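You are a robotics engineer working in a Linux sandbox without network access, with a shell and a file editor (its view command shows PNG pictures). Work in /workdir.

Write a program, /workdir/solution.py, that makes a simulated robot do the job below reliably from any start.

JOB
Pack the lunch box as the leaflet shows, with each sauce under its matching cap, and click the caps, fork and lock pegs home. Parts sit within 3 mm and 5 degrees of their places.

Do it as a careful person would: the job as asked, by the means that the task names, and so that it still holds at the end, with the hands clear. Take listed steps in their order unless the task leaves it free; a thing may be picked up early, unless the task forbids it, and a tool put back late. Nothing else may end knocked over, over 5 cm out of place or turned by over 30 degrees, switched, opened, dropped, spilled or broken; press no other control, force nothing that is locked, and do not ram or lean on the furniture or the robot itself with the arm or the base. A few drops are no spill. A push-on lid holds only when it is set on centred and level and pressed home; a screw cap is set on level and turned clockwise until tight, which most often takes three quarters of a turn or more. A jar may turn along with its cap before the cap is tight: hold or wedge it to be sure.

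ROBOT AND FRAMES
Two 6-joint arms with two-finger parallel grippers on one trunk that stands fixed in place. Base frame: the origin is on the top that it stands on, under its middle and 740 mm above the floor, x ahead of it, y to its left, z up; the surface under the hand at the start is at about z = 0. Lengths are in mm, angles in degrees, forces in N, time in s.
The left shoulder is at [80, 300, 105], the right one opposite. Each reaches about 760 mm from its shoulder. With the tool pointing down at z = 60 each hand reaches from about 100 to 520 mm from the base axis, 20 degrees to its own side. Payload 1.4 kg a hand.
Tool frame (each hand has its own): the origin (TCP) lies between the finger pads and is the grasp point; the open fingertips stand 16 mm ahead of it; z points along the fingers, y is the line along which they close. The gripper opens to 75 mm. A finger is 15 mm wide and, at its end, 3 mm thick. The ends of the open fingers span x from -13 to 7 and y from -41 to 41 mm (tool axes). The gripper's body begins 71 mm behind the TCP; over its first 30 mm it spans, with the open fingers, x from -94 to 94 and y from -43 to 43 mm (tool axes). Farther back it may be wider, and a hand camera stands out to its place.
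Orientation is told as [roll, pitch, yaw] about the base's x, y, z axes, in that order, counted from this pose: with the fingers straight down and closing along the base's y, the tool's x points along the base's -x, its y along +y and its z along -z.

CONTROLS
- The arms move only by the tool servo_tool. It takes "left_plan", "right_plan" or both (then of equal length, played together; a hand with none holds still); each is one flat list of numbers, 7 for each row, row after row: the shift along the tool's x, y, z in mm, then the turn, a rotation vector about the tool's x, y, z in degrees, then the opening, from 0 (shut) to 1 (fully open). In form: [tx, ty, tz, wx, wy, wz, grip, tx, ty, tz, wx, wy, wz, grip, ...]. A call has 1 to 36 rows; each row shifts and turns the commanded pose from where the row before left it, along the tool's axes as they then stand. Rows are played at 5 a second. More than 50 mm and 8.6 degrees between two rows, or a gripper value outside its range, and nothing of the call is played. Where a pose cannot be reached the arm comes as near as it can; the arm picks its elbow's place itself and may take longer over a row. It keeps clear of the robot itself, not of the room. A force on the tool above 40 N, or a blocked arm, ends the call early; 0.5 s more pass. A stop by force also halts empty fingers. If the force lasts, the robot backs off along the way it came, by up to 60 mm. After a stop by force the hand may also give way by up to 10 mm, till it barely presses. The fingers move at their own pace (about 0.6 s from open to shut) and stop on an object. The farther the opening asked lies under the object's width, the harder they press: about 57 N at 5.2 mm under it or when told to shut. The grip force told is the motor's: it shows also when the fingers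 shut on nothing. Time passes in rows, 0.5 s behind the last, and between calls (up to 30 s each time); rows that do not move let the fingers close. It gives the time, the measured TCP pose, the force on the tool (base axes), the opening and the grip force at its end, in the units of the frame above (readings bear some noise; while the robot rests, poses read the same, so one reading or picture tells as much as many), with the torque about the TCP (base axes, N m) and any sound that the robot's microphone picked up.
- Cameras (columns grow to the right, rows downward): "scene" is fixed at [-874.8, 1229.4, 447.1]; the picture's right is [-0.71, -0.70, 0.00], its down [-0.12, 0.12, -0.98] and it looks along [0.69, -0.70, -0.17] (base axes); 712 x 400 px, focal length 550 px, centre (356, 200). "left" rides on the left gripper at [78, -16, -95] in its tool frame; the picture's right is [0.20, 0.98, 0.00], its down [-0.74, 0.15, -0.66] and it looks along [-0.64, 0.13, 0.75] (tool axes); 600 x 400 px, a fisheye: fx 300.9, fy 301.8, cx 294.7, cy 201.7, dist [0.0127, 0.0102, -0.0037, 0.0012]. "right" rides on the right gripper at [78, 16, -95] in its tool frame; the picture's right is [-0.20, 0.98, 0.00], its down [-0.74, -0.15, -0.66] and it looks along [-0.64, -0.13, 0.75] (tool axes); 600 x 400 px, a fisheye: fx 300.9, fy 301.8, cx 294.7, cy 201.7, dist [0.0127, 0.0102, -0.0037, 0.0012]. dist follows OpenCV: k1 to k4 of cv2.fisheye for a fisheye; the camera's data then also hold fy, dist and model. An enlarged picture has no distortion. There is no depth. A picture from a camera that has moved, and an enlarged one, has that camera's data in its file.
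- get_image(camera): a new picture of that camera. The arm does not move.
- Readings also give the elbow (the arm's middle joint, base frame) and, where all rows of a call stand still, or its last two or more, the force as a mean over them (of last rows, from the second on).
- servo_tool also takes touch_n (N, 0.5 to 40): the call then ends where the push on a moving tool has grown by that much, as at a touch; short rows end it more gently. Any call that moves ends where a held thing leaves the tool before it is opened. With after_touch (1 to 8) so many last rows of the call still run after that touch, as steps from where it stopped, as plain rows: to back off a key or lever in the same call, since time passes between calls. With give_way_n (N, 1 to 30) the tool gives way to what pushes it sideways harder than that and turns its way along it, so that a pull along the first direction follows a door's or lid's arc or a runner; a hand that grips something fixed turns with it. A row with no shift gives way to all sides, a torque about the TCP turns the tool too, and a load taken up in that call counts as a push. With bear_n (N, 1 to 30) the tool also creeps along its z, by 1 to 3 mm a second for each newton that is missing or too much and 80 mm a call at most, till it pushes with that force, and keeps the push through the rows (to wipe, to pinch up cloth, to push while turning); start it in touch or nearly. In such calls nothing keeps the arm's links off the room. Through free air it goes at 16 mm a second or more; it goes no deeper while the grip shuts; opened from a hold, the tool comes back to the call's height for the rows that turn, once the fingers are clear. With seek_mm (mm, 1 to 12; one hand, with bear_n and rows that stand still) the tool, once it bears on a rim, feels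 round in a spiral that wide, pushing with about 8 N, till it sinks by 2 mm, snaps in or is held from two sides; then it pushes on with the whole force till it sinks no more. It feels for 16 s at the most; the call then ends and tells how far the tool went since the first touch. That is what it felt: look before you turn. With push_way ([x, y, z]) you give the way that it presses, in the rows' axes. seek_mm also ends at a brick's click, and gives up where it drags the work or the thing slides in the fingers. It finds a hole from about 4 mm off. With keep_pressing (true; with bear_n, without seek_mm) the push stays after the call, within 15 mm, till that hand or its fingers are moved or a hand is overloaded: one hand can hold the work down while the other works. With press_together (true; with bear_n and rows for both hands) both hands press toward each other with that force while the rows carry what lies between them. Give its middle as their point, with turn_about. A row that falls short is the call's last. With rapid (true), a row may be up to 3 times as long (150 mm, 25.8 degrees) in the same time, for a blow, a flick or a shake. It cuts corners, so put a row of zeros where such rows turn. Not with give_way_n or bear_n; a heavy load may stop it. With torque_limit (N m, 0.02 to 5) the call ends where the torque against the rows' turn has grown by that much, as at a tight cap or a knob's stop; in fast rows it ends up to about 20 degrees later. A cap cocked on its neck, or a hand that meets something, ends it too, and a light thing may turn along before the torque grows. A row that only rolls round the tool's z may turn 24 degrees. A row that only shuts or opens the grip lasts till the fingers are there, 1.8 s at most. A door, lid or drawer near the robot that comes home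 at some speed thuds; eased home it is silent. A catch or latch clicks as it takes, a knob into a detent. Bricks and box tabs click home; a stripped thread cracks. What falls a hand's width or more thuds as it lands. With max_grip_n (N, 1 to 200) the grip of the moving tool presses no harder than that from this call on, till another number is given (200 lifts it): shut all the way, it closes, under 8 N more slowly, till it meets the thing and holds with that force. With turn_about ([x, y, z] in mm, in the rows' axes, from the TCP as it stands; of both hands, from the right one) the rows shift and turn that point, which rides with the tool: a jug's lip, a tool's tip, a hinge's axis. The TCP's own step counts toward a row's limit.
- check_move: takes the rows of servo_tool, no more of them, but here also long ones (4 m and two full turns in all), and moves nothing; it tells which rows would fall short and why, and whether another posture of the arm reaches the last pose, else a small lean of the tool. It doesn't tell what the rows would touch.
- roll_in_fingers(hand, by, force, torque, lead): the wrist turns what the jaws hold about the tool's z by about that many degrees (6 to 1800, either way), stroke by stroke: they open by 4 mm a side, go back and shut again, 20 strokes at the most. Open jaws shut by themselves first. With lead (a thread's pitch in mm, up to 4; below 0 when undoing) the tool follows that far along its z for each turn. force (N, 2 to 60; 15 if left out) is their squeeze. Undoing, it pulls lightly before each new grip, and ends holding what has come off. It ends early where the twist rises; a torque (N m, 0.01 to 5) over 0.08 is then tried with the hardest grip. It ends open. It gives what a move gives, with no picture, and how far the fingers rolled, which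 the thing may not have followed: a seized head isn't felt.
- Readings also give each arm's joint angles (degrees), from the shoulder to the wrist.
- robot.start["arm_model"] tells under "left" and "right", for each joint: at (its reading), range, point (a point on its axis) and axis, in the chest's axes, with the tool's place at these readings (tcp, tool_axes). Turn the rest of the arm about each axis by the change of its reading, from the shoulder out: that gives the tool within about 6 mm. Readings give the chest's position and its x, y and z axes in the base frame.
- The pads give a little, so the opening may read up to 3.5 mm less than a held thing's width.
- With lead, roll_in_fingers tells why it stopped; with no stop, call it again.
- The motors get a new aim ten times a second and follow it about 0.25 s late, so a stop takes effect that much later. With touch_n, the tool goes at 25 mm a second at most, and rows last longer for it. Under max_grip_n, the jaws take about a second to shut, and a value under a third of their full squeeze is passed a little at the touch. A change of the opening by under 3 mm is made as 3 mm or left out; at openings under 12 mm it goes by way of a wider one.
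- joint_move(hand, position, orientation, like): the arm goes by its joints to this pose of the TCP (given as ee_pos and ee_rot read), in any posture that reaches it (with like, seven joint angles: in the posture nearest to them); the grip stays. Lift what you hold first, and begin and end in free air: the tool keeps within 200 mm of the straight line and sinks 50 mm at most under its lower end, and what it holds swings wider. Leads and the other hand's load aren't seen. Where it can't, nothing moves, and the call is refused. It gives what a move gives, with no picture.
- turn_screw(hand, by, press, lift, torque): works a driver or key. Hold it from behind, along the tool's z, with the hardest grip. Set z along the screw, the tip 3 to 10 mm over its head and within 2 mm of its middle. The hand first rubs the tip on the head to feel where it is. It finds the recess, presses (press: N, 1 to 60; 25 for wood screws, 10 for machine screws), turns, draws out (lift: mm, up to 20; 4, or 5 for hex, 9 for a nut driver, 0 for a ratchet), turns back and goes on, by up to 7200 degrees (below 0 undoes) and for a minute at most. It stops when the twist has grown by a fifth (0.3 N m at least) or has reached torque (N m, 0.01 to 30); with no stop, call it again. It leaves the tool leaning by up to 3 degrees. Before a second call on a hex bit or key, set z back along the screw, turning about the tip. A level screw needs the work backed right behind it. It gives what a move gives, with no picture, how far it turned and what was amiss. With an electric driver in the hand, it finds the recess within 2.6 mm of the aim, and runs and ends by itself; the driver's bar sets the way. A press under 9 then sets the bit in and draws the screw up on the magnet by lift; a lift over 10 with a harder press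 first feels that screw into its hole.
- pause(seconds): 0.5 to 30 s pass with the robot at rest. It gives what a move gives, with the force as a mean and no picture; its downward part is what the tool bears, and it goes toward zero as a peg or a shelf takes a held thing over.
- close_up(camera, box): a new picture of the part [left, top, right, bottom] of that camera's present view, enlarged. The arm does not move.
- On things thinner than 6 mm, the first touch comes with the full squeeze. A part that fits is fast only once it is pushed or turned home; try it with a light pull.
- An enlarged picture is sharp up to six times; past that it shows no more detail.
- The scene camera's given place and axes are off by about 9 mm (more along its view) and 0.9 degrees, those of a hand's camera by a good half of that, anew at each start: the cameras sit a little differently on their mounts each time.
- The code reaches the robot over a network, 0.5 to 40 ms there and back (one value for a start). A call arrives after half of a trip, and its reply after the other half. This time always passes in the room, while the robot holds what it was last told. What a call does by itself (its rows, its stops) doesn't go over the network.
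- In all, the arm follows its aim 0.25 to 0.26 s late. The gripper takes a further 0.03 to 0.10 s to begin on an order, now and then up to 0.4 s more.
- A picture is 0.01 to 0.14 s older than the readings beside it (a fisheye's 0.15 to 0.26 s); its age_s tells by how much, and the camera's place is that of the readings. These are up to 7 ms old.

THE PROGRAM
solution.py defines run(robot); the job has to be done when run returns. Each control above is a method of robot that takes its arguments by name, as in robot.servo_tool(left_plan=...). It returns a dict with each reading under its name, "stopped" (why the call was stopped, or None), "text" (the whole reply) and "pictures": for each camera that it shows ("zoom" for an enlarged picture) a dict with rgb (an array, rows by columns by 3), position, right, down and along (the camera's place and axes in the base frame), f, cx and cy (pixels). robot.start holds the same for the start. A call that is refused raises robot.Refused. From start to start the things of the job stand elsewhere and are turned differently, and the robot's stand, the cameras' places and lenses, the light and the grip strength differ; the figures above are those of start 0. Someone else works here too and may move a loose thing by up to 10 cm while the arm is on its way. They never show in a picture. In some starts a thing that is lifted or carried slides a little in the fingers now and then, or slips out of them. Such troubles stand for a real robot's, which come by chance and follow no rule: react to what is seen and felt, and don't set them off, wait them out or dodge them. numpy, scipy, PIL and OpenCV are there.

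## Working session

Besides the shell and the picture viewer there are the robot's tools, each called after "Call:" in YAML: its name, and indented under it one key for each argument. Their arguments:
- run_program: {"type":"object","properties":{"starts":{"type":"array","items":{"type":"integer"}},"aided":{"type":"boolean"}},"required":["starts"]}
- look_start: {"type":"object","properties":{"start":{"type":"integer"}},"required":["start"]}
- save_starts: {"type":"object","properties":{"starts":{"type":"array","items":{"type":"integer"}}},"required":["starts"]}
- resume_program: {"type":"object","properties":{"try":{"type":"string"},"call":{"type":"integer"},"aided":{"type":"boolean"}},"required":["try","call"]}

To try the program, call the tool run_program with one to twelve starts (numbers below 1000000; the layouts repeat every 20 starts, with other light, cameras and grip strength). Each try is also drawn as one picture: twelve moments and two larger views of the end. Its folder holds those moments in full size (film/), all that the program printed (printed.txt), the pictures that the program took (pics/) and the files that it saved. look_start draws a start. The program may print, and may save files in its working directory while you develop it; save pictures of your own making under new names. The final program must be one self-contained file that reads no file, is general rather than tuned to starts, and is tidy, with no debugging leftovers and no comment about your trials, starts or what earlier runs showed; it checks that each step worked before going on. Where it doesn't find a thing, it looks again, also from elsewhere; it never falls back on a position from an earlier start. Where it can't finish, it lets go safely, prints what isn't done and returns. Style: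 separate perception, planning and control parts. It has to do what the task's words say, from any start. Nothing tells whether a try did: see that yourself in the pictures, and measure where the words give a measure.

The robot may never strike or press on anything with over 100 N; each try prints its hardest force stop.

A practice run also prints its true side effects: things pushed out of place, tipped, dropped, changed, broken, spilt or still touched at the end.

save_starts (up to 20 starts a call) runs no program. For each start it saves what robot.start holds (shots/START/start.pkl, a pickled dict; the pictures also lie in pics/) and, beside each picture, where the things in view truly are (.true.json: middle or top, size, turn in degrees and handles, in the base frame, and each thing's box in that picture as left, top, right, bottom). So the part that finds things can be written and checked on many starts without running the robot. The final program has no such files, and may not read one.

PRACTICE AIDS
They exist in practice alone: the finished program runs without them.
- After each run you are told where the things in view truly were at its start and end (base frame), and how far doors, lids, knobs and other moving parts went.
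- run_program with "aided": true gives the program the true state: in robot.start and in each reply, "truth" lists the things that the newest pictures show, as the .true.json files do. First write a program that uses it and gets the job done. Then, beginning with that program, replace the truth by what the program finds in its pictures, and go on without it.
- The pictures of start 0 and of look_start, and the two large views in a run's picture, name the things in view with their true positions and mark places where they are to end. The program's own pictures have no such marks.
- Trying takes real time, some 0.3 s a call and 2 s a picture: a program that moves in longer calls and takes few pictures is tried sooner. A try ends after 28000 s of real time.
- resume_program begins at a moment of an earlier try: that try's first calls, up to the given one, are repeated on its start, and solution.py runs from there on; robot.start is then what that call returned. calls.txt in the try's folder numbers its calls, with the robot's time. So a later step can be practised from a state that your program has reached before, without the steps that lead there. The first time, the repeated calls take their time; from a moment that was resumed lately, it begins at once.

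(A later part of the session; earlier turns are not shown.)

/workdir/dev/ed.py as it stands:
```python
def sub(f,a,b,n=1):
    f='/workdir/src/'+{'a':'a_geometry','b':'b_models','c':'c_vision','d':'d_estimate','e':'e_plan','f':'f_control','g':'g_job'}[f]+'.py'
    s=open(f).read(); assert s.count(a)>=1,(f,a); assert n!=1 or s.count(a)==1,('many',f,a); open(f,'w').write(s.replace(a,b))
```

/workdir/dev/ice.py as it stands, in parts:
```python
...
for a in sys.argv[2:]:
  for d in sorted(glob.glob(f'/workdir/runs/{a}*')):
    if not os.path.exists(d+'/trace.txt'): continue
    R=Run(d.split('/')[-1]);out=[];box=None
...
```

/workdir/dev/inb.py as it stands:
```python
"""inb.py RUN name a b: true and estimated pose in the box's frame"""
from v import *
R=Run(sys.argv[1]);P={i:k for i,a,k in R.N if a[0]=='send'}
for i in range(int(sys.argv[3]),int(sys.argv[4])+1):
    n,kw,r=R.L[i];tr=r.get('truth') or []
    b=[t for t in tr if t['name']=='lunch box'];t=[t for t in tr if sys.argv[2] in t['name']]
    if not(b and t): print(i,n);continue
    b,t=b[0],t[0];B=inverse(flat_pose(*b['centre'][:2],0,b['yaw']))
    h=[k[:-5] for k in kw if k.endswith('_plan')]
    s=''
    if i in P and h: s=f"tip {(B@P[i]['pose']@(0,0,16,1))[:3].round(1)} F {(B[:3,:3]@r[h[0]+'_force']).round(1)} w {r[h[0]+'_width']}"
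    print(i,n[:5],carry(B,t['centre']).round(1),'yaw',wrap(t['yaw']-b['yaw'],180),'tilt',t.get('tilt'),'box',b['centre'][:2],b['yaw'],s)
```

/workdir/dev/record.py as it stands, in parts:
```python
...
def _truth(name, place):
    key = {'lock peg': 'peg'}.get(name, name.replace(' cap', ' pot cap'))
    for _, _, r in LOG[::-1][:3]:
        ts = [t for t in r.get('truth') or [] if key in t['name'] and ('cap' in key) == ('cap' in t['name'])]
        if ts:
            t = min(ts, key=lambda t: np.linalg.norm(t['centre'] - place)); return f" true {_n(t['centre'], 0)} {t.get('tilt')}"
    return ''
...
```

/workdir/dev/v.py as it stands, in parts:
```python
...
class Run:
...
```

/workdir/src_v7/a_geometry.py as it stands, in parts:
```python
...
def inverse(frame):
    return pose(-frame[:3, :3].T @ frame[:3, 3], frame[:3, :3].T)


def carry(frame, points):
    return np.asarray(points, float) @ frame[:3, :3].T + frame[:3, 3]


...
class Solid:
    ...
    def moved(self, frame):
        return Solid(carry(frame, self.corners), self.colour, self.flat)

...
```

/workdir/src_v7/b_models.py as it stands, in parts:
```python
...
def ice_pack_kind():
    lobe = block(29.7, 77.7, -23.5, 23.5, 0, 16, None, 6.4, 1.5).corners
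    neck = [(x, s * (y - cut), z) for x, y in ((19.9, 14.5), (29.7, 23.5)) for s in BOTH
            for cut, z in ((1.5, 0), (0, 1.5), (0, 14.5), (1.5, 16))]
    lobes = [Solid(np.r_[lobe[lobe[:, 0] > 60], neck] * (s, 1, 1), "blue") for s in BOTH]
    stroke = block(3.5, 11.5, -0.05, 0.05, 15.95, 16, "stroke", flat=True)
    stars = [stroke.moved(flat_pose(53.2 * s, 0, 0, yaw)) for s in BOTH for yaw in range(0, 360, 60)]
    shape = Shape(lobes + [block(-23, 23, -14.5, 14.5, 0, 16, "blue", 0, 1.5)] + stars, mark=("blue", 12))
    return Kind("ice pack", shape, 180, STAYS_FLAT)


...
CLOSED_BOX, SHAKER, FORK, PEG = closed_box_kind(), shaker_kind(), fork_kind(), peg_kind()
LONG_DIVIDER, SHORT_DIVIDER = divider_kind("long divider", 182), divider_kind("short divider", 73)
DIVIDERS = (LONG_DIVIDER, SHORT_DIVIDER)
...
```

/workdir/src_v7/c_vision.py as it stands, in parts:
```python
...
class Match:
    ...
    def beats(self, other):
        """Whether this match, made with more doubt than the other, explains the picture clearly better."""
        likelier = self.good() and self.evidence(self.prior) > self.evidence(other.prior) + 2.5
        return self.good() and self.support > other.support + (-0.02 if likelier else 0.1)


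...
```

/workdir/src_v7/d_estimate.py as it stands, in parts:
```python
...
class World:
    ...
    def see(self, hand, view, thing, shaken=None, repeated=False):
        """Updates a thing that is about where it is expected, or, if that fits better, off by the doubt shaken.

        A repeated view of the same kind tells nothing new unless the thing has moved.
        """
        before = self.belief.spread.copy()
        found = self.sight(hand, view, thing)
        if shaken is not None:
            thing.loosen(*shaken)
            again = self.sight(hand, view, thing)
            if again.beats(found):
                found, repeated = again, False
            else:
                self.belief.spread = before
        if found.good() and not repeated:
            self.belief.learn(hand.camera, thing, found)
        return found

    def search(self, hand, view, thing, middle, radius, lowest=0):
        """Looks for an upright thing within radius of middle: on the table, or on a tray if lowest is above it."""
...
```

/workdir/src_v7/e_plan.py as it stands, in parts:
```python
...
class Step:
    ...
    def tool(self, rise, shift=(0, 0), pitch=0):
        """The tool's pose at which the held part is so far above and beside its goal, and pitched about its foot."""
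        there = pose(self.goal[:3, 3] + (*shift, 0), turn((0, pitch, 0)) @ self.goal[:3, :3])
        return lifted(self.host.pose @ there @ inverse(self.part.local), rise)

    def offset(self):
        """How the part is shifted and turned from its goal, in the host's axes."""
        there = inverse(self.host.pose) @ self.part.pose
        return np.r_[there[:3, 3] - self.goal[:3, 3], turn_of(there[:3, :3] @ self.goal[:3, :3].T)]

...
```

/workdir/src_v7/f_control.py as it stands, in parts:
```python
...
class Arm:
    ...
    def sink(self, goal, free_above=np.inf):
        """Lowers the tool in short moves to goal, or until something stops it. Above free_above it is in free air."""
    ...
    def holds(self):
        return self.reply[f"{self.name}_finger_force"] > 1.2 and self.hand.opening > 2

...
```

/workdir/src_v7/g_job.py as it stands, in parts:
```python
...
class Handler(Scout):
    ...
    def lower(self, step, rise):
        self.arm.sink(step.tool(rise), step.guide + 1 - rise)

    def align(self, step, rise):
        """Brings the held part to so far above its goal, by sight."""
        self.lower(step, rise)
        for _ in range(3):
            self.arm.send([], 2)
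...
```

```bash
cd /workdir; cat dev/record.py; cat > dev/jump.py <<'E'
"""jump.py runs: in-hand estimate jumps"""
import re,sys,glob
from v import *
NM={'ice pack':'ice pack','wrap':'wrap','shaker':'shaker','lid':'box lid','fork':'fork','lock peg':'peg'}
tot=0
for a in sys.argv[1:]:
  for d in sorted(glob.glob(f'/workdir/runs/{a}*')):
    part=None;k=0;R=None
    for line in open(d+'/trace.txt'):
        m=re.search(r'([a-z][a-z ]+)@(\d+) (left|right) ',line)
        if m: part=m.group(1).strip();k=0;prev=int(m.group(2));hand=m.group(3)
        m=re.search(r'see@(\d+) ([\d.]+)/(\d+) .* chg \[(.*?)\] off \[(.*?)\]',line)
        if m:
            k+=1;tot+=1;c=np.array(m.group(4).split(),float);i=int(m.group(1))
            if (k>1 and (abs(c[2])>2.5 or abs(c[3:5]).max()>2.5)) or abs(c[2])>5:
                R=R or Run(os.path.basename(d));P={j:kk for j,aa,kk in R.N if aa[0]=='send'}
                def rel(j):
                    while j not in P: j-=1
                    nm=NM.get(part,part.replace(' cap',' pot cap'))
                    ts=[t for t in R.L[j][2]['truth'] if nm in t['name']]
                    if not ts: return np.full(3,np.nan)
                    return min([carry(inverse(P[j]['pose']),t['centre']) for t in ts],key=np.linalg.norm)
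                sup=[f"{q['support']:.2f}" for n,q in R.S[i] if n==part]
                print(os.path.basename(d),part,i,k,sup,m.group(3),c,'offz',m.group(5).split()[2],'true',(rel(i)-rel(prev)).round(1))
            prev=i
print(tot)
E
python3 dev/jump.py 048 051 054
```

```text
# ---- development recorder ----
import pickle, traceback, time
LOG = []; WALL = {}; T0 = time.time()
class Recorder:
    def __init__(self, robot):
        self._r = robot; self.start = robot.start; self.Refused = robot.Refused; self.n = 0
        self._log('start', {}, robot.start)
    def _log(self, name, kw, r):
        s = dict(r); s['pictures'] = {c: {k: v for k, v in p.items() if k != 'rgb'} for c, p in (r.get('pictures') or {}).items()}
        LOG.append((name, kw, s))
    def __getattr__(self, name):
        def call(**kw):
            t0 = time.time(); r = getattr(self._r, name)(**kw); WALL[name] = WALL.get(name, 0) + time.time() - t0; self._log(name, kw, r); return r
        return call
NOTES = []
def note(*a, **k): NOTES.append((len(LOG) - 1, a, k))
_sight = World.sight
def sight(self, hand, view, thing):
    m = _sight(self, hand, view, thing); cam = inverse(hand.camera.pose)
    note('sight', thing.kind.name, hand=hand.name, frame=cam @ thing.pose, change=m.change, prior=m.prior, spread=m.spread, support=m.support, length=m.length, surprise=m.surprise,
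         found=thing.found, held=thing.held, gains=hand.gains, camera=hand.camera.pose,
         hands=[(h.opening, cam @ h.tool.pose) for h in self.hands.values()], others=[(t.kind.name, cam @ t.pose) for t in self.others(thing)])
    return m
World.sight = sight
_shot = World.shot
def shot(self, hand, view, thing):
    cam = inverse(hand.camera.pose)
    note('shot', thing.kind.name, hand=hand.name, camera=hand.camera.pose, gains=hand.gains,
         hands=[(h.opening, cam @ h.tool.pose) for h in self.hands.values()], others=[(t.kind.name, cam @ t.pose) for t in self.others(thing)])
    return _shot(self, hand, view, thing)
World.shot = shot
_send = Arm.send
def send(self, aims, rest):
    ok = _send(self, aims, rest)
    note('send', self.name, aim=self.aim.copy(), q=self.hand.joints.angles.copy(), sag=self.sag.copy(), pose=self.pose, ok=ok); return ok
Arm.send = send
VERBOSE = globals().get('VERBOSE', 1)
SEEN = {}
_see = World.see
def see(self, hand, view, thing, *a):
    SEEN[thing.name] = m = _see(self, hand, view, thing, *a); return m
World.see = see
TRACE = []
def say(text, level=1):
    TRACE.append(text)
    if VERBOSE >= level: print(text, end='')
def after(cls, name, text, level=1):
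    f = getattr(cls, name)
    def g(self, *a, **k):
        r = f(self, *a, **k)
        say(text(self, r, *a, **k), level)
        return r
    setattr(cls, name, g)
def _n(v, d=1): return '[' + ' '.join(f'{x:.{d}f}' for x in np.ravel(v)) + ']'
def _s(t): m = SEEN.get(t.name); return f'{m.support:.2f}/{m.length:.0f}' if m else '-'
def _at(): return f'@{len(LOG) - 1}'
def _extra(arm): return arm.reply.get('heard') or ''
def _truth(name, place):
    key = {'lock peg': 'peg'}.get(name, name.replace(' cap', ' pot cap'))
    for _, _, r in LOG[::-1][:3]:
        ts = [t for t in r.get('truth') or [] if key in t['name'] and ('cap' in key) == ('cap' in t['name'])]
        if ts:
            t = min(ts, key=lambda t: np.linalg.norm(t['centre'] - place)); return f" true {_n(t['centre'], 0)} {t.get('tilt')}"
    return ''
def _lean(tool): return f"yaw {yaw_of(tool @ DOWN):.0f} lean {np.degrees(np.arcsin(-tool[2, 0])):.0f} roll {np.degrees(np.arcsin(tool[2, 1])):.0f}"
after(Handler, 'take', lambda s, r, step: f"{step.part.name}{_at()} {s.arm.name} {_s(step.part)} {_lean(s.arm.pose)} w {s.arm.hand.opening} F {s.arm.reply[s.arm.name + '_finger_force']}"
      + (f" -> {_n(step.spot[:3, 3], 0)} tilt {tilt_of(step.spot):.0f} {_lean(step.spot @ step.grasp.holds[0])}" if step.spot is not None else '') + '\n')
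after(Handler, 'watch', lambda s, r, step, **k: f"  see{_at()} {_s(step.part)} {_s(s.box)} {_s(step.host)} chg {_n(SEEN[step.part.name].change)} off {_n(step.offset())}\n", 2)
after(Handler, 'lower', lambda s, r, step, rise: f"  down{_at()} {_n(step.offset())} F {s.arm.reply[s.arm.name + '_force']} {_extra(s.arm)}\n" if rise < step.guide else '')
after(Arm, 'press', lambda s, r, force, *a: f"  press{_at()} {-force[2]:.0f} z {s.pose[2, 3]:.1f} F {s.reply[s.name + '_force']} {_extra(s)}\n")
after(Handler, 'inspect', lambda s, r, step: f"  set{_at()} {step.part.name} {r} {_s(step.part)} {_n(step.error())} {'CLICK' * step.clicked}\n")
after(Handler, 'drag', lambda s, r, *a: f"drag {s.arm.name} -> {_n(s.box.pose[:2, 3])} {yaw_of(s.box.pose):.0f}\n")
def _located(s, fit, thing, shots, *a):
    note('fit', thing.kind.name, frame=fit and fit.frame)
    return f"  locate{_at()} {len(shots)} " + (f"m {fit.merit:.0f} n {len(fit.sightings)} {_n(carry(fit.frame, (0, 0, thing.kind.shape.height / 2)), 0)} {tilt_of(fit.frame):.0f}\n" if fit else 'none\n')
after(World, 'locate', _located)
after(Scout, 'find', lambda s, r, thing: f"found {thing.name}{_at()} {_n(thing.middle, 0)} {tilt_of(thing.pose):.0f}{_truth(thing.name, thing.middle)}\n", 0)
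after(Packer, 'prepare', lambda s, r: f"missing {[t.name for t in s.world.things if not t.found]} box {_n(s.box.pose[:2, 3])} {yaw_of(s.box.pose):.0f}{_at()}\n", 0)
_recover = Arm.recover
def recover(self, trouble):
    TRACE.append(f'TROUBLE{_at()} {trouble}\n'); print(_at(), end=' '); return _recover(self, trouble)
Arm.recover = recover
RESUME = globals().get('RESUME')
_KINDS = {k.name: k for k in [TRAY, BOX, CLOSED_BOX, ICE_PACK, WRAP, LONG_DIVIDER, SHORT_DIVIDER, *POTS.values(), *CAPS.values(), SHAKER, LID, FORK, PEG]}
class _Save(pickle.Pickler):
    def persistent_id(self, o):
        if isinstance(o, type) and globals().get(o.__name__) is o and o.__module__ == Packer.__module__: return ('class', o.__name__)
        if isinstance(o, Kind): return ('kind', o.name)
        if isinstance(o, Shape): return ('holder', [k.name for k in _KINDS.values() if k.holder is o][0])
        if isinstance(o, Recorder): return ('robot', '')
        if isinstance(o, dict) and 'pictures' in o: return ('reply', '')
def _load(path, robot):
    class Load(pickle.Unpickler):
        def persistent_load(self, p):
            return {'class': lambda n: globals()[n], 'kind': lambda n: _KINDS[n], 'holder': lambda n: _KINDS[n].holder, 'robot': lambda n: robot, 'reply': lambda n: robot.start}[p[0]](p[1])
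    return Load(open(path, 'rb')).load()
_advance = Packer.advance
def advance(self, step):
    say(f'[{self.steps.index(step)}{_at()}] ')
    _Save(open(f'ck{len(LOG) - 1 + globals().get("BASE", 0)}.pkl', 'wb')).dump(self)
    return _advance(self, step)
Packer.advance = advance
def _resume(robot):
    packer = _load(RESUME, robot)
    colours = [c for s in packer.steps for c in POTS if s.kind is POTS[c]]
    for old, new in zip(packer.steps, leaflet_steps(colours)):
        old.__dict__.update({k: v for k, v in new.__dict__.items() if k not in ('part', 'host', 'goal', 'grasp', 'spot', 'clicked', 'misses')})
    for t in packer.world.hands.values(): t.__dict__.setdefault('failures', [])
    try: packer.work()
    except Stuck as e: print('STUCK', e); packer.finish()
_run = run
def run(robot):
    try: (_resume if RESUME else _run)(Recorder(robot))
    except Exception: print(traceback.format_exc()[-500:])
    finally: TRACE.append(f'wall {time.time() - T0:.0f} cpu {time.process_time():.0f} { {k: round(v) for k, v in WALL.items()} }\n'); pickle.dump((LOG, NOTES), open('log.pkl', 'wb')); open('trace.txt', 'w').write(''.join(TRACE))
np.set_printoptions(suppress=True, linewidth=200)
048_start28 ketchup pot 237 2 ['0.96', '1.00'] 110 [-1.7 -4.5  3.  -0.3  0.2  0. ] offz 18.4 true [ 0.2  0.4 -0.3]
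048_start41 red cap 346 1 ['0.51', '0.85'] 96 [ 0.3 -0.4 -7.6 -1.4 -0.2 -0.1] offz 35.5 true [ 9.6 -7.3  8.1]
048_start42 white cap 443 2 ['0.53', '0.70'] 63 [-0.3 -0.8  6.3  7.4  2.2 -0.1] offz 19.1 true [ 0.3  0.9 -0.1]
048_start42 white cap 448 3 ['0.55', '0.56'] 50 [ 0.8 -2.5 -7.8 -2.6 -0.5  0. ] offz 4.0 true [-0.   0.  -0.6]
048_start42 white cap 454 4 ['0.57', '0.74'] 67 [-0.9  1.1  6.   3.8  1.4  0. ] offz 18.5 true [-0.3  0.5  0.6]
048_start42 white cap 461 5 ['0.57', '0.92'] 45 [ 1.2 -3.5 -7.4 -4.5 -1.3  0. ] offz 0.6 true [-0.1 -0.5 -0.9]
051_start29 mayo pot 345 2 ['0.29', '0.87'] 99 [-0.9  1.3 -4.1  0.8  0.2 -0. ] offz 9.9 true [0.6 0.9 3.8]
051_start32 mayo pot 312 1 ['0.77', '0.79'] 100 [ 1.7  4.4 -5.2  0.5  0.5  0. ] offz 70.0 true [3.6 1.6 2.5]
051_start32 mayo pot 333 3 ['0.43', '0.74'] 79 [-2.6 -4.7  1.2 -5.4  3.  -0.2] offz 7.8 true [ 1.4  0.5 -1.4]
051_start33 white cap 443 2 ['0.67', '0.66'] 72 [  1.1   0.1  -0.3   2.8 -11.1   0. ] offz 12.7 true [-0.2 -0.   0. ]
051_start33 white cap 449 3 ['0.86', '0.93'] 98 [-1.3 -0.2  1.  -3.3 11.5 -0. ] offz 11.9 true [-0.6 -0.2 -0.8]
051_start33 white cap 455 4 ['0.70', '0.71'] 75 [ 0.9  0.4 -0.1  2.1 -7.4 -0.3] offz 12.5 true [ 1.3  0.1 -0.1]
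051_start34 long divider 160 3 ['0.91', '0.91'] 198 [ 2.2 -0.1 -0.6 -0.2 -4.3 -0.1] offz 52.7 true [-1.1 -0.7  0.2]
051_start34 ketchup pot 247 2 ['0.98', '1.00'] 108 [-4.8  0.6  2.9  0.1  0.4 -0. ] offz 18.2 true [-0.2 -0.1 -0.4]
051_start38 long divider 207 4 ['0.94', '0.95'] 185 [  8.9   0.    0.    0.1 -10.9  -0.2] offz 52.1 true [-4.6  0.   1. ]
051_start39 mustard pot 285 1 ['0.16', '0.92'] 97 [ -0.8  -1.1 -14.2  -1.5   1.5  -0. ] offz 63.1 true [ 6.1  0.6 14. ]
051_start39 red cap 368 2 ['0.90', '0.90'] 95 [ 0.1 -0.9 -1.2 -3.2 -1.   0. ] offz 12.2 true [ 0.6 -0.8  0.1]
051_start39 red cap 372 3 ['0.96', '0.95'] 98 [ 0.   0.6  0.8  3.4  0.7 -0.1] offz 13.4 true [0.7 0.9 0.3]
051_start40 long divider 158 3 ['0.97', '0.94'] 194 [-3.4 -0.8 -0.1 -1.   3.4 -0.8] offz 51.8 true [ 0.9 -1.  -1.5]
051_start40 long divider 163 4 ['0.93', '0.94'] 198 [-6.5 -0.8  0.8 -0.9  6.8 -0.3] offz 76.8 true [ 0.7 -0.2  0.3]
054_start52 white cap 452 2 ['0.65', '0.74'] 76 [ 0.6  0.7  6.4 -7.3  1.8 -0. ] offz 19.3 true [-0.5  0.1 -1. ]
054_start52 white cap 456 3 ['0.55', '0.91'] 90 [ 1.8  4.1 -7.6 -4.6  2.   0.1] offz 4.8 true [-0.2 -0.4  0.2]
054_start53 ketchup pot 236 4 ['0.76', '0.84'] 93 [-0.2  1.9 -0.7  3.1  0.7  0.1] offz 13.9 true [-0.4  0.2 -0.5]
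054_start53 white cap 423 2 ['0.62', '0.62'] 70 [-1.  -0.5  3.3  3.7 -4.  -0.2] offz 15.0 true [-0.9  0.2  0.3]
054_start53 white cap 428 3 ['0.44', '0.80'] 86 [ 0.6  0.1 -3.1 -3.1  2.9  0.1] offz 8.6 true [ 0.5 -0.6  0. ]
054_start53 shaker 477 2 ['0.46', '0.61'] 35 [-3.2  0.3 -1.1 -0.   4.6 -0. ] offz 15.2 true [-0.7  0.6  0.3]
054_start53 shaker 483 3 ['0.59', '0.61'] 35 [ 4.8 -0.6 -4.5  0.2 -1.4  0.1] offz 9.3 true [ 0.8 -0.7  1.1]
054_start53 shaker 488 4 ['0.39', '0.89'] 56 [-0.4 -0.1  5.8 -0.4 -4.   0. ] offz 21.6 true [-0.6  0.6 -0.6]
054_start53 lock peg 637 1 ['0.94', '1.00'] 34 [-0.2  0.1  5.2 -0.8 -0.5  0. ] offz 56.3 true [ 2.1  0.6 -0.2]
054_start56 red cap 375 4 ['0.82', '0.80'] 60 [ 2.2 -2.8 -3.1  3.6  3.8  0.1] offz 8.6 true [ 0.5 -0.   0.4]
054_start57 ice pack 82 2 ['0.24', '0.94'] 234 [ 0.3  0.  -6.5  0.  -1.8 -0. ] offz 25.1 true [ 1.5 -0.   7.2]
054_start62 wrap 127 2 ['0.63', '0.74'] 220 [ 2.8  0.5 -2.3 -0.1 -2.6 -0.4] offz 3.0 true [ 0.2 -0.5 -0. ]
054_start62 wrap 133 3 ['0.66', '0.65'] 210 [-3.2  0.1  3.1  0.1  3.4  0.7] offz 9.0 true [ 0.1 -0.8  0.6]
1238
```

```bash
cd /workdir; python3 dev/v.py 054_start52 446 452 456 469 471 473 c=3
```

```text
(no output)
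```

View /workdir/pics/m.png

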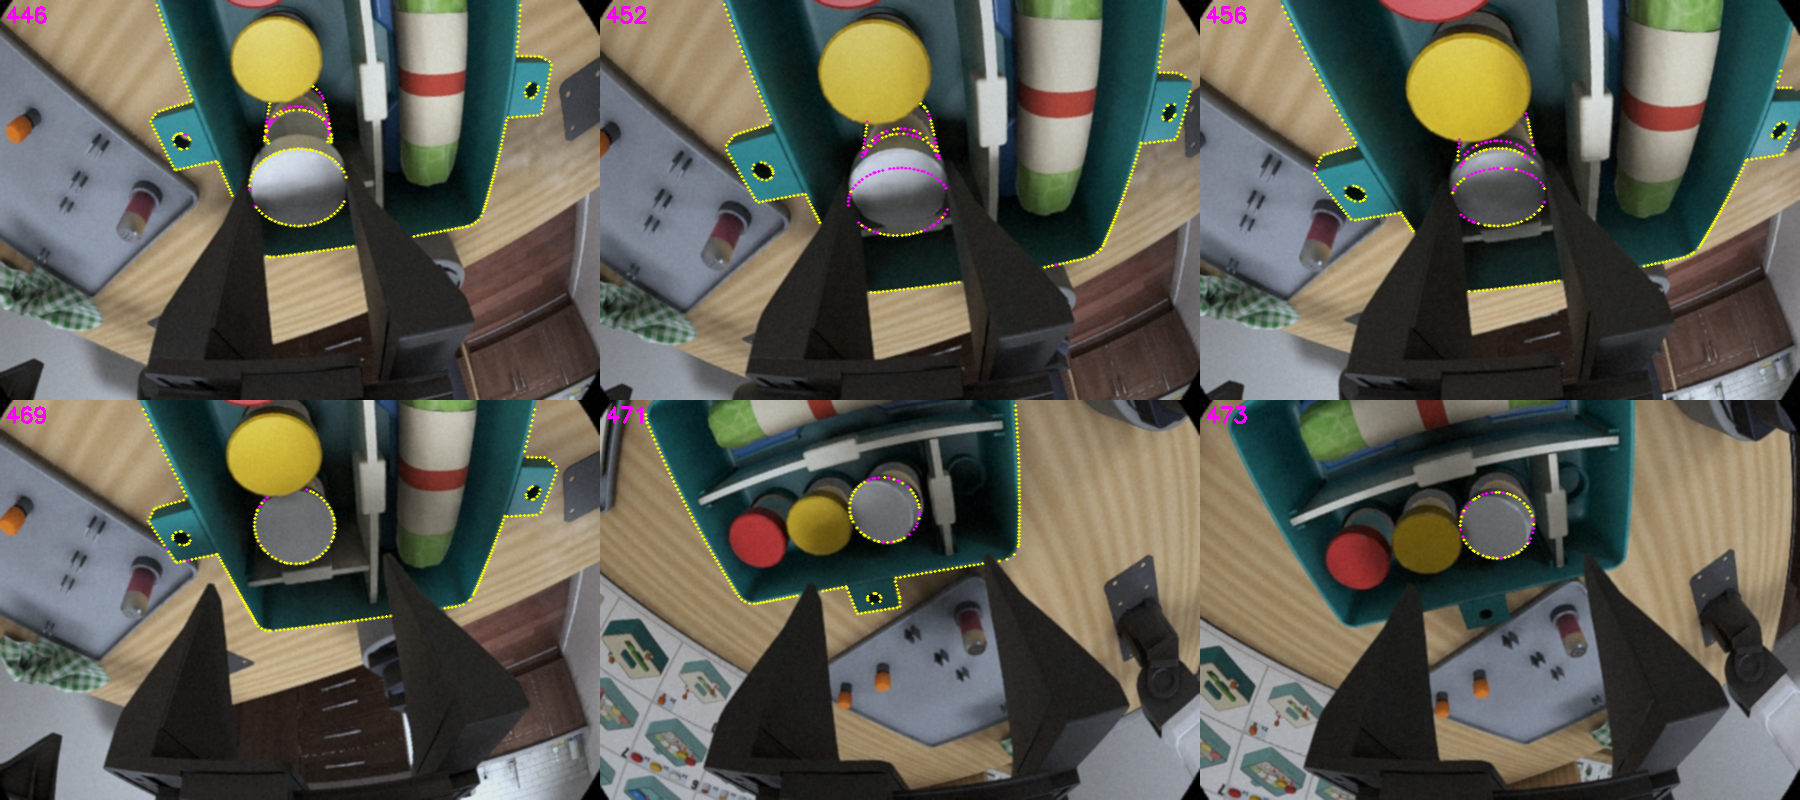

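```bash
cd /workdir; sed -n '/ketchup pot@/,/mustard pot@/p' runs/048_start28/trace.txt | cut -c1-150; sed -n '/ketchup pot@/,/mustard pot@/p' runs/051_start34/trace.txt | cut -c1-150; sed -n '/mayo pot@/,/red cap@/p' runs/051_start32/trace.txt | cut -c1-150;  sed -n '/red cap@/,/yellow cap@/p' runs/054_start61/trace.txt | cut -c1-150; python3 dev/inb.py 048_start28 "ketchup" 228 246 | cut -c1-150; python3 dev/inb.py 054_start61 "red pot cap" 414 442 | cut -c1-150
```

```text
[4@210] ketchup pot@222 left 0.95/114 yaw 60 lean 18 roll -1 w 34.8 F 14.9
  see@226 0.91/96 0.99/336 0.99/336 chg [1.0 4.3 -3.7 0.3 0.4 0.1] off [-5.0 1.7 70.6 -0.7 -0.3 0.3]
  see@237 1.00/110 1.00/375 1.00/375 chg [-1.7 -4.5 3.0 -0.3 0.2 0.0] off [5.5 0.8 18.4 0.2 -0.3 -0.0]
  see@243 1.00/108 1.00/360 1.00/360 chg [-0.1 -0.4 0.3 0.1 -0.0 0.1] off [-0.8 0.6 14.7 -0.1 -0.1 -0.0]
  see@246 0.99/107 1.00/353 1.00/353 chg [-0.1 -0.5 0.3 0.0 -0.0 0.1] off [-0.2 0.0 13.2 -0.2 -0.1 -0.1]
  down@250 [0.3 0.1 -0.1 0.1 0.1 -0.2] F [0.3, 0.5, 1.9] 
  set@255 ketchup pot True 0.91/114 [0.3 -0.4 0.2] 
[5@255] mustard pot@264 left 0.78/93 yaw 30 lean 19 roll -1 w 35.1 F 15.9
[4@222] ketchup pot@232 left 0.91/114 yaw -15 lean 17 roll -0 w 34.9 F 16.7
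  see@236 0.96/98 0.96/318 0.96/318 chg [4.8 -0.4 -0.7 0.2 -0.6 0.1] off [-7.7 1.7 75.8 -0.0 0.5 0.2]
  see@247 1.00/108 1.00/351 1.00/351 chg [-4.8 0.6 2.9 0.1 0.4 -0.0] off [5.1 -0.2 18.2 -0.0 -0.5 -0.0]
  see@253 1.00/110 0.97/333 0.97/333 chg [-0.3 -0.0 0.2 0.0 -0.1 0.0] off [-0.6 0.8 13.5 -0.3 0.2 -0.2]
  see@257 1.00/110 0.98/331 0.98/331 chg [-0.3 -0.0 0.2 0.0 -0.1 0.0] off [0.4 -0.1 13.3 -0.1 -0.1 -0.0]
  down@260 [-0.6 0.3 -0.1 -0.0 -0.0 0.1] F [0.7, 0.0, 2.9] 
  set@265 ketchup pot True 0.97/119 [0.6 0.6 0.3] 
[5@265] mustard pot@274 left 0.83/104 yaw 45 lean 14 roll -0 w 35.3 F 14.9
[6@296] mayo pot@308 left 0.53/83 yaw 60 lean 19 roll -1 w 34.8 F 14.6
  see@312 0.79/100 0.99/418 0.99/418 chg [1.7 4.4 -5.2 0.5 0.5 0.0] off [-5.1 -4.8 70.0 -0.7 -0.5 0.2]
  see@326 0.76/87 0.97/348 0.97/348 chg [-0.1 0.2 -0.2 -0.2 0.1 -0.0] off [0.4 0.0 15.9 0.0 -0.2 -0.0]
  down@332 [-5.2 -0.6 4.6 -0.1 1.4 0.1] F [-0.1, 0.0, 1.1] 
  see@333 0.74/79 0.96/299 0.96/299 chg [-2.6 -4.7 1.2 -5.4 3.0 -0.2] off [1.7 0.6 7.8 1.7 -4.8 -0.3]
TROUBLE@333 the mayo pot does not go in
[6@336]   see@338 0.70/91 0.97/394 0.97/394 chg [-0.5 0.3 0.2 0.7 0.2 -0.1] off [-3.0 -0.8 76.6 -0.5 0.6 0.4]
  see@348 0.71/78 0.97/284 0.97/284 chg [-0.0 -0.2 -0.1 -0.2 0.2 0.1] off [-0.4 0.2 14.4 0.1 0.2 -0.0]
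  down@354 [-1.1 -0.2 -0.2 0.1 0.4 0.1] F [0.1, 0.8, 2.2] 
  set@359 mayo pot True 0.80/89 [0.7 -0.7 0.4] 
[7@359] red cap@373 right 0.88/114 yaw -45 lean 1 roll 0 w 39.8 F 15.4
[7@404] red cap@413 right 0.97/120 yaw -60 lean 1 roll -0 w 40.0 F 10.1
  see@417 0.79/86 0.97/322 0.95/41 chg [0.2 -0.2 1.4 -0.2 -0.4 -0.0] off [-0.7 2.4 42.8 -0.1 -0.5 -0.3]
  see@423 0.86/73 0.97/208 0.00/0 chg [0.1 0.0 0.0 -0.4 -0.0 -0.0] off [0.6 -1.1 11.4 -0.1 -0.0 0.2]
  see@429 0.91/76 0.99/214 0.00/0 chg [0.0 0.1 0.1 -0.4 -0.0 -0.0] off [-0.4 0.7 12.9 0.1 -0.0 -0.2]
  see@432 0.86/69 0.97/210 0.00/0 chg [0.1 0.0 0.0 -0.5 -0.1 -0.0] off [-0.3 0.7 12.0 0.1 -0.0 0.0]
  down@438 [-2.7 -0.2 4.9 0.0 0.6 -0.3] F [0.3, 0.9, 4.9] 
  see@439 0.83/58 0.99/205 0.00/0 chg [0.6 -0.9 -0.0 -1.5 -0.6 0.0] off [-1.6 -0.9 5.1 -1.2 -0.4 -0.2]
TROUBLE@439 the red cap does not go in
[7@442]   see@444 0.71/76 0.99/306 1.00/36 chg [-0.3 0.5 0.2 -1.2 -0.7 0.1] off [-0.9 2.6 38.8 -0.7 -1.0 -0.2]
  see@450 0.87/78 0.99/221 0.00/0 chg [0.0 0.0 0.1 -0.7 -0.7 0.1] off [0.0 0.3 15.0 -0.0 0.2 -0.1]
  down@456 [-0.2 -0.4 -0.7 -0.2 0.3 0.1] F [0.5, 0.3, 2.4] 
  set@461 red cap True 0.91/78 [0.6 -0.3 0.3] 
  press@469 8 z 66.6 F [-1.2, -0.6, 8.3] 
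  press@470 14 z 64.5 F [0.8, -0.5, 13.6] snap
  set@473 red cap True 0.94/77 [0.9 -1.6 0.7] CLICK
[8@473] yellow cap@482 right 0.93/122 yaw -45 lean 1 roll -0 w 40.0 F 16.0
228 servo [-63.6 -34.4 100. ] yaw 31.0 tilt 0 box [213.0, -3.0] 166.0 tip [-66.3 -34.6 107.3] F [-0.8  1.  -0.1] w 34.8
229 servo [-63.3 -35.4  91. ] yaw 30.0 tilt 0 box [213.0, -3.0] 166.0 tip [-66.3 -34.8  98.1] F [-0.5 -0.3  0.4] w 34.8
230 servo [-64.5 -34.6  85. ] yaw 30.0 tilt 0 box [213.0, -3.0] 166.0 tip [-66.8 -34.4  92.6] F [-0.9  0.5  0.2] w 34.8
231 servo [-63.6 -34.4  76. ] yaw 31.0 tilt 0 box [213.0, -3.0] 166.0 tip [-66.8 -34.6  82.8] F [ 0.2 -0.5  0. ] w 34.8
232 servo [-62.4 -35.1  67. ] yaw 31.0 tilt 1 box [213.0, -3.0] 166.0 tip [-65.5 -35.   73.8] F [-0.  -0.8  0.3] w 34.8
233 servo [-62.4 -35.1  58. ] yaw 31.0 tilt 0 box [213.0, -3.0] 166.0 tip [-65.5 -35.1  65.7] F [-1.1  0.7  0.1] w 34.8
234 servo [-63.6 -34.4  53. ] yaw 31.0 tilt 0 box [213.0, -3.0] 166.0 tip [-67.2 -33.9  59.6] F [-0.6 -0.6  0.4] w 34.8
235 servo [-63.3 -35.4  44. ] yaw 31.0 tilt 0 box [213.0, -3.0] 166.0 tip [-66.1 -34.7  51.3] F [ 1.2  0.7 -0.4] w 34.8
236 servo [-63.3 -35.4  44. ] yaw 31.0 tilt 0 box [213.0, -3.0] 166.0 tip [-66.1 -34.7  51.2] F [-0.5 -0.4  0.3] w 34.8
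237 get_i [-63.3 -35.4  44. ] yaw 31.0 tilt 0 box [213.0, -3.0] 166.0 
238 servo [-67.2 -36.3  38. ] yaw 31.0 tilt 0 box [213.0, -3.0] 166.0 tip [-70.2 -35.2  45.7] F [ 0.6  0.2 -0.1] w 34.8
239 servo [-70.4 -36.1  39. ] yaw 31.0 tilt 0 box [213.0, -3.0] 166.0 tip [-73.1 -35.1  46.7] F [-0.2  0.  -0.4] w 34.8
240 servo [-69.4 -35.9  41. ] yaw 31.0 tilt 0 box [213.0, -3.0] 166.0 tip [-72.7 -35.7  48.6] F [ 0.1  0.  -1.2] w 34.8
241 servo [-69.4 -35.9  41. ] yaw 31.0 tilt 0 box [213.0, -3.0] 166.0 tip [-71.9 -34.6  47.7] F [-0.7  0.   0.2] w 34.8
242 servo [-69.6 -34.9  41. ] yaw 31.0 tilt 0 box [213.0, -3.0] 166.0 tip [-71.9 -34.6  47.7] F [ 1.2 -0.4 -0.1] w 34.8
243 get_i [-69.6 -34.9  41. ] yaw 31.0 tilt 0 box [213.0, -3.0] 166.0 
244 servo [-68.4 -35.6  39. ] yaw 31.0 tilt 0 box [213.0, -3.0] 166.0 tip [-71.6 -35.1  46.5] F [-1.4  0.2 -0.2] w 34.8
245 servo [-68.4 -35.6  39. ] yaw 31.0 tilt 0 box [213.0, -3.0] 166.0 tip [-71.6 -35.2  46.5] F [-1.9  0.3 -1.3] w 34.8
246 get_i [-68.4 -35.6  39. ] yaw 31.0 tilt 0 box [213.0, -3.0] 166.0 
414 servo [-156.9  357.6   34. ] yaw -81.0 tilt 0 box [219.0, -3.0] 165.0 tip [-150.5  358.4   29.5] F [-0.4 -0.3 -0.8] w 40.0
415 servo [-188.8  163.7   89. ] yaw 51.0 tilt 1 box [219.0, -3.0] 165.0 
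416 servo [-69.3 -35.1  91. ] yaw -36.0 tilt 2 box [219.0, -3.0] 165.0 tip [-61.3 -35.   84. ] F [-0.3  1.5 -0.2] w 40.0
417 get_i [-69.3 -35.1  91. ] yaw -36.0 tilt 2 box [219.0, -3.0] 165.0 
418 servo [-68.  -35.8  81. ] yaw -35.0 tilt 2 box [219.0, -3.0] 165.0 tip [-59.8 -35.3  75.5] F [0.3 0.1 0.5] w 40.0
419 servo [-67.1 -35.6  74. ] yaw -35.0 tilt 2 box [219.0, -3.0] 165.0 tip [-59.7 -35.1  67.9] F [-0.4  0.7 -0.3] w 40.0
420 servo [-66.6 -37.5  68. ] yaw -35.0 tilt 2 box [219.0, -3.0] 165.0 tip [-58.9 -36.7  61.9] F [ 0.7 -0.   0.3] w 40.0
421 servo [-66.8 -36.5  59. ] yaw -35.0 tilt 2 box [219.0, -3.0] 165.0 tip [-58.7 -36.   52.9] F [ 0.3 -0.3  0.8] w 40.0
422 servo [-66.8 -36.5  59. ] yaw -35.0 tilt 2 box [219.0, -3.0] 165.0 tip [-58.8 -35.9  52.8] F [0.2 0.7 0.6] w 40.0
423 get_i [-66.8 -36.5  59. ] yaw -35.0 tilt 2 box [219.0, -3.0] 165.0 
424 servo [-67.8 -36.8  61. ] yaw -35.0 tilt 2 box [219.0, -3.0] 165.0 tip [-60.1 -36.4  54.9] F [ 1.1  0.3 -1.8] w 40.0
425 servo [-68.  -35.8  58. ] yaw -35.0 tilt 2 box [219.0, -3.0] 165.0 tip [-60.5 -34.6  52. ] F [-0.1 -0.9 -0.2] w 40.0
426 servo [-68.5 -38.   62. ] yaw -35.0 tilt 2 box [219.0, -3.0] 165.0 tip [-60.4 -37.   56. ] F [ 0.4  1.9 -0.9] w 40.0
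427 servo [-69.  -36.1  61. ] yaw -35.0 tilt 2 box [219.0, -3.0] 165.0 tip [-60.6 -35.4  54.4] F [0.3 0.5 0.4] w 40.0
428 servo [-69.  -36.1  61. ] yaw -35.0 tilt 2 box [219.0, -3.0] 165.0 tip [-60.6 -35.4  54.4] F [ 0.3  0.4 -0.2] w 40.0
429 get_i [-69.  -36.1  61. ] yaw -35.0 tilt 2 box [219.0, -3.0] 165.0 
430 servo [-68.  -35.8  60. ] yaw -35.0 tilt 2 box [219.0, -3.0] 165.0 tip [-60.5 -35.6  53.6] F [ 0.4 -0.7  0. ] w 40.0
431 servo [-68.  -35.8  60. ] yaw -35.0 tilt 2 box [219.0, -3.0] 165.0 tip [-60.5 -35.6  53.6] F [ 0.3 -1.1  1. ] w 40.0
432 get_i [-68.  -35.8  60. ] yaw -35.0 tilt 2 box [219.0, -3.0] 165.0 
433 servo [-68.  -35.8  58. ] yaw -35.0 tilt 2 box [219.0, -3.0] 165.0 tip [-60.3 -34.7  52.3] F [ 0.9 -0.1 -0.2] w 40.0
434 servo [-68.  -35.8  58. ] yaw -35.0 tilt 2 box [219.0, -3.0] 165.0 tip [-60.1 -34.8  52.2] F [-0.8  0.5  1.7] w 40.0
435 servo [-67.8 -36.8  56. ] yaw -35.0 tilt 2 box [219.0, -3.0] 165.0 tip [-60.2 -36.3  50.5] F [ 0.4 -0.2 -0.2] w 40.0
436 servo [-67.8 -36.8  58. ] yaw -35.0 tilt 2 box [219.0, -3.0] 165.0 tip [-59.8 -36.1  52.4] F [ 1.   1.8 -1.5] w 40.0
437 servo [-68.5 -38.   55. ] yaw -35.0 tilt 2 box [219.0, -3.0] 165.0 tip [-60.5 -37.4  48.3] F [-0.4  0.1  1.5] w 40.0
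438 servo [-69.5 -38.3  53. ] yaw -35.0 tilt 3 box [219.0, -3.0] 165.0 tip [-61.6 -37.8  46.5] F [-0.1 -0.9  4.9] w 40.0
439 get_i [-69.5 -38.3  53. ] yaw -35.0 tilt 3 box [219.0, -3.0] 165.0 
440 servo [-69.5 -38.3  53. ] yaw -35.0 tilt 3 box [219.0, -3.0] 165.0 tip [-61.9 -37.7  46.7] F [-1.3 -0.5  3.5] w 40.0
441 servo [-70.2 -39.5  78. ] yaw -35.0 tilt 3 box [219.0, -3.0] 165.0 tip [-61.8 -39.1  72.4] F [-0.  -0.3 -0.6] w 40.0
442 servo [-70.6 -41.7  86. ] yaw -35.0 tilt 3 box [219.0, -3.0] 165.0 tip [-61.9 -41.2  80.3] F [ 0.6  0.7 -0.3] w 40.0
```

```bash
cd /workdir; python3 - <<'E'
import sys;sys.path.insert(0,'dev')
from ed import sub
sub('d','''        A repeated view of the same kind tells nothing new unless the thing has moved.
''','''        A repeated view of the same kind tells nothing new unless it plainly shows that the thing has moved.
''')
sub('d','''            if again.beats(found):
                found, repeated''','''            if again.beats(found) and (not repeated or again.support > min(0.85, found.support + 0.25)):
                found, repeated''')
sub('g','''        self.arm.sink(step.tool(rise), step.guide + 1 - rise)
''','''        try:
            self.arm.sink(step.tool(rise), step.guide + 1 - rise)
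        except Trouble:  # a soft thing that touches down can pass for one that has left the fingers
            if not (step.shut and self.arm.holds() and step.offset()[2] < step.proud):
                raise
''')
from v import *
R=Run('054_start52')
for i in R.files:
    if 40<i<62 or 194<i<240: print(i,' '.join(f"{k['support']:.2f}{'*' if k['found'] else ''}" for n,k in R.S.get(i,[]) if n in('short divider',)))
E
grep -n -i "divider" src/b_models.py; sed -n '/^def divider/,/^$/p' src/b_models.py; sed -n 60,184p src/c_vision.py
```

```text
42 
44 
46 
49 
51 
53 
55 0.35 0.29 0.41 0.27 0.60
57 0.43 0.38 0.48 0.50 0.34
59 0.42 0.69 0.36 0.34 0.37
61 0.28 0.34 0.44 0.34 0.31
196 0.26 0.26 0.38 0.20 0.32
198 0.22 0.26 0.24 0.36 0.30
200 0.27 0.21 0.29 0.31 0.29
202 0.22 0.18 0.36 0.36 0.34
204 0.31 0.31 0.32 0.19 0.22
206 0.36 0.36 0.20 0.42 0.26
208 0.31 0.37 0.35 0.49 0.30
210 0.14 0.18 0.19 0.17 0.18
213 
216 0.32 0.38 0.31 0.42 0.26
218 0.19 0.21 0.31 0.30 0.17
220 0.34 0.16 0.36 0.22 0.34
222 0.49 0.43 0.33 0.42 0.28
224 0.33 0.27 0.33 0.24 0.23
226 0.26 0.22 0.29 0.47 0.18
228 0.44 0.48 0.43 0.41 0.40
230 0.43 0.45 0.40 0.27 0.34
232 0.31 0.30 0.37 0.20 0.23
235 0.93 0.89 0.93 0.31 0.34
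238 0.91* 0.90*
194:def divider_kind(name, length):
271:LONG_DIVIDER, SHORT_DIVIDER = divider_kind("long divider", 182), divider_kind("short divider", 73)
272:DIVIDERS = (LONG_DIVIDER, SHORT_DIVIDER)
def divider_kind(name, length):
    plate, handle = (-length / 2, length / 2, -2.05, 2.05), (-14.7, 14.7, -5.8, 5.8)
    body = [block(*plate, 0, 50.7, "cream"), block(*handle, 36, 50.5, "cream")]
    tops = [block(*plate, 50.7, 50.75, "glare"), block(*handle, 50.5, 50.55, "glare")]
    face = [block(-14.7, 14.7, s * 5.8, s * 5.85, 36, 50.5, "rim", flat=True) for s in BOTH]
    close_by = Shape([body[0], block(-15, 15, -5.9, 5.9, 36, 50.6, "cream", 3, 1.5)])
    holder = Shape([block(s * (length / 2 - 26), s * (length / 2 - 4), -9, 9, 0, 12) for s in BOTH])
    return Kind(name, Shape(body + tops, mark=("cream", 45)), 180, TOPPLES,
                Shape(body + face, mark=("cream", 25)), close_by, holder)

        self.rgb = np.minimum(light ** (1 / GAMMA) * np.float32(gains), 255 * min(gains))
        self.focal = np.array([picture["f"], picture.get("fy", picture["f"])])
        self.centre = np.array([picture["cx"], picture["cy"]]) - 0.5
        self.bend = np.r_[picture["dist"][::-1], 1] if picture.get("model") == "fisheye" else None

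    def pixels(self, points):
        """Where points in the camera's axes appear."""
        side, ahead = points[..., :2], points[..., 2]
        if self.bend is None:
            return self.centre + self.focal * side / np.maximum(ahead, 1e-3)[..., None]
        off = np.linalg.norm(side, axis=-1) + 1e-9
        angle = np.arctan2(off, ahead)
        bent = angle * np.polyval(self.bend, np.minimum(angle, 1.5) ** 2)
        return self.centre + self.focal * side * (bent / off)[..., None]

    def shows(self, pixels, margin=4):
        size = np.array(self.rgb.shape[1::-1])
        inside = ((pixels >= margin) & (pixels <= size - 1 - margin)).all(-1)
        if self.bend is not None:
            inside &= np.linalg.norm(pixels - self.centre, axis=-1) < 322 - margin
        return inside

    def colours(self, pixels):
        pixels = pixels.astype(np.float32)
        return cv2.remap(self.rgb, pixels[..., 0], pixels[..., 1], cv2.INTER_LINEAR, borderMode=cv2.BORDER_REPLICATE)

    def covered(self, shapes, colour=None):
        """A mask of the pixels that the given (shape, frame) take up, or only their parts of one colour."""
        mask = np.zeros(self.rgb.shape[:2], np.uint8)
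        for shape, frame in shapes:
            for solid in shape.bulk if colour is None else [s for s in shape.looks if s.colour == colour]:
                points = carry(frame, solid.outline(inverse(frame)[:3, 3], 0.01)[0])
                points = points[points[:, 2] > 0.2 * np.linalg.norm(points, axis=1)]
                if len(points) > 2:
                    cv2.fillConvexPoly(mask, cv2.convexHull(self.pixels(points).round().astype(np.int32)), 1)
        return cv2.dilate(mask, np.ones((5, 5), np.uint8)) > 0

    def borders(self, pixels, normals, colour, reach, shade, count=4):
        """For each pixel, the clearest places along its normal where the colour ends, and their worth.

        Of a thin white stroke, the middle is found.
        """
        steps = np.arange(-reach - 3, reach + 3.1, 0.5)
        line = pixels[:, None] + steps[None, :, None] * normals[:, None]
        beside = 1.2 * (normals[:, ::-1] * (1, -1))[:, None]
        rgb = (self.colours(line - beside) + self.colours(line) + self.colours(line + beside)) / 3
        light = rgb ** GAMMA
        change = light[:, 7:-5] - light[:, 5:-7]
        grey = change.mean(-1)
        slope = np.sqrt(grey ** 2 + 3 * ((change - grey[..., None]) ** 2).mean(-1))
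        contrast = slope / (GAMMA * ((light[:, :-12] + light[:, 12:]).mean(-1) / 2 + 1) ** (1 - 1 / GAMMA))
        inner, outer = (rgb[:, :-12] + rgb[:, 2:-10]) / 2, (rgb[:, 12:] + rgb[:, 10:-2]) / 2
        worth = ends_colour(colour, inner, outer, shade) * ramp(contrast, 1.0, 5)
        if colour == "stroke":
            before, at, after = rgb[:, :-12, 0], rgb[:, 6:-6, 0], rgb[:, 12:, 0]
            slope = contrast = (at - (before + after) / 2).clip(0)
            worth = ramp(at - np.maximum(before, after), 3, 12)
        worth[:, 1:-1] *= (slope[:, 1:-1] >= slope[:, :-2]) & (slope[:, 1:-1] > slope[:, 2:])
        worth[:, [0, -1]] = 0
        best = np.argsort(-worth * contrast ** 0.3, axis=1)[:, :count].clip(1, slope.shape[1] - 2)
        row = np.arange(len(best))[:, None]
        before, at, after = slope[row, best - 1], slope[row, best], slope[row, best + 1]
        fine = (0.25 * (after - before) / np.maximum(2 * at - before - after, 1e-6)).clip(-0.25, 0.25)
        contrast = contrast[row, best]
        worth = worth[row, best] * (contrast / (contrast.max(1, keepdims=True) + 1e-6)) ** 0.5
        return steps[6:-6][best] + fine, worth * (np.diff(best, axis=1, prepend=-1) != 0)


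class Contour:
    """The visible outline of a shape at frame (camera axes); others lists (shape, frame) that may hide it."""

    def __init__(self, view, shape, frame, others=(), spacing=4.0, clipped=True):
        eye, drawn = inverse(frame)[:3, 3], shape.looks
        found = [solid.outline(eye, spacing / view.focal[0]) for solid in drawn]
        points, out = np.concatenate([f[0] for f in found]), np.concatenate([f[1] for f in found])
        owners = np.repeat(np.arange(len(drawn)), [len(f[0]) for f in found])
        keep = view.shows(view.pixels(carry(frame, points))) | (not clipped)
        points, out, owners = points[keep], out[keep], owners[keep]
        colours = np.array([solid.colour for solid in drawn])[owners]
        distance = np.linalg.norm(points - eye, axis=1)
        pixel = out * (distance / view.focal[0])[:, None]
        keep = np.ones(len(points), bool)
        for one, other in itertools.permutations(shape.overlap, 2):
            keep &= (owners != one) | np.isfinite(drawn[other].entry(eye, points))
        for index, (other, there) in enumerate([(shape, frame), *others]):
            change = inverse(there) @ frame
            origin = carry(change, eye)
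            outer = carry(change, points + pixel * (3.5 if index else 2.5))
            inner = carry(change, points - pixel * (3.5 if index else 0.5))
            for solid in other.bulk:
                alike = (colours == solid.colour) & (index == 0 or solid.colour != "clear")
                behind = solid.entry(origin, outer)
                keep &= ~(alike & np.isfinite(behind))
                if index or solid.colour != "clear":
                    keep &= alike & (index == 0) | (np.minimum(behind, solid.entry(origin, inner)) > 1 - 4.0 / distance)
        self.points, self.colours, self.owners = points[keep], colours[keep], owners[keep]
        self.scale = view.focal[0] / distance[keep]
        self.pixels = view.pixels(carry(frame, self.points))
        along = view.pixels(carry(frame, self.points + 1e-3 * np.cross(out[keep], self.points - eye))) - self.pixels
        across = view.pixels(carry(frame, self.points + 0.1 * out[keep])) - self.pixels
        normals = along[:, ::-1] * (1, -1) / (np.linalg.norm(along, axis=1)[:, None] + 1e-12)
        self.normals = normals * np.sign((across * normals).sum(1))[:, None]

    def borders(self, view, reach, shade=True):
        offsets, worth = np.zeros((2, len(self.points), 4))
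        for colour in set(self.colours):
            mine = self.colours == colour
            offsets[mine], worth[mine] = view.borders(self.pixels[mine], self.normals[mine], colour, reach, shade)
        return offsets, worth


@dataclass
class Match:
    """A correction of a thing's pose (in its own axes), and how well the outline bears it out."""
    change: np.ndarray
    prior: np.ndarray  # the covariance of the pose before
    spread: np.ndarray  # and after
    support: float = 0.0  # the share of the visible outline that was found
    length: float = 0.0  # its length
    weakest: float = 0.0  # that share among the parts that fix its place along x, or else along y
    in_view: float = 0.0  # the length of the visible outline
    surprise: float = 0.0  # the correction's square, measured by the prior

    def good(self):
        return self.support > 0.55 and self.length > 15 and self.surprise < 40
```

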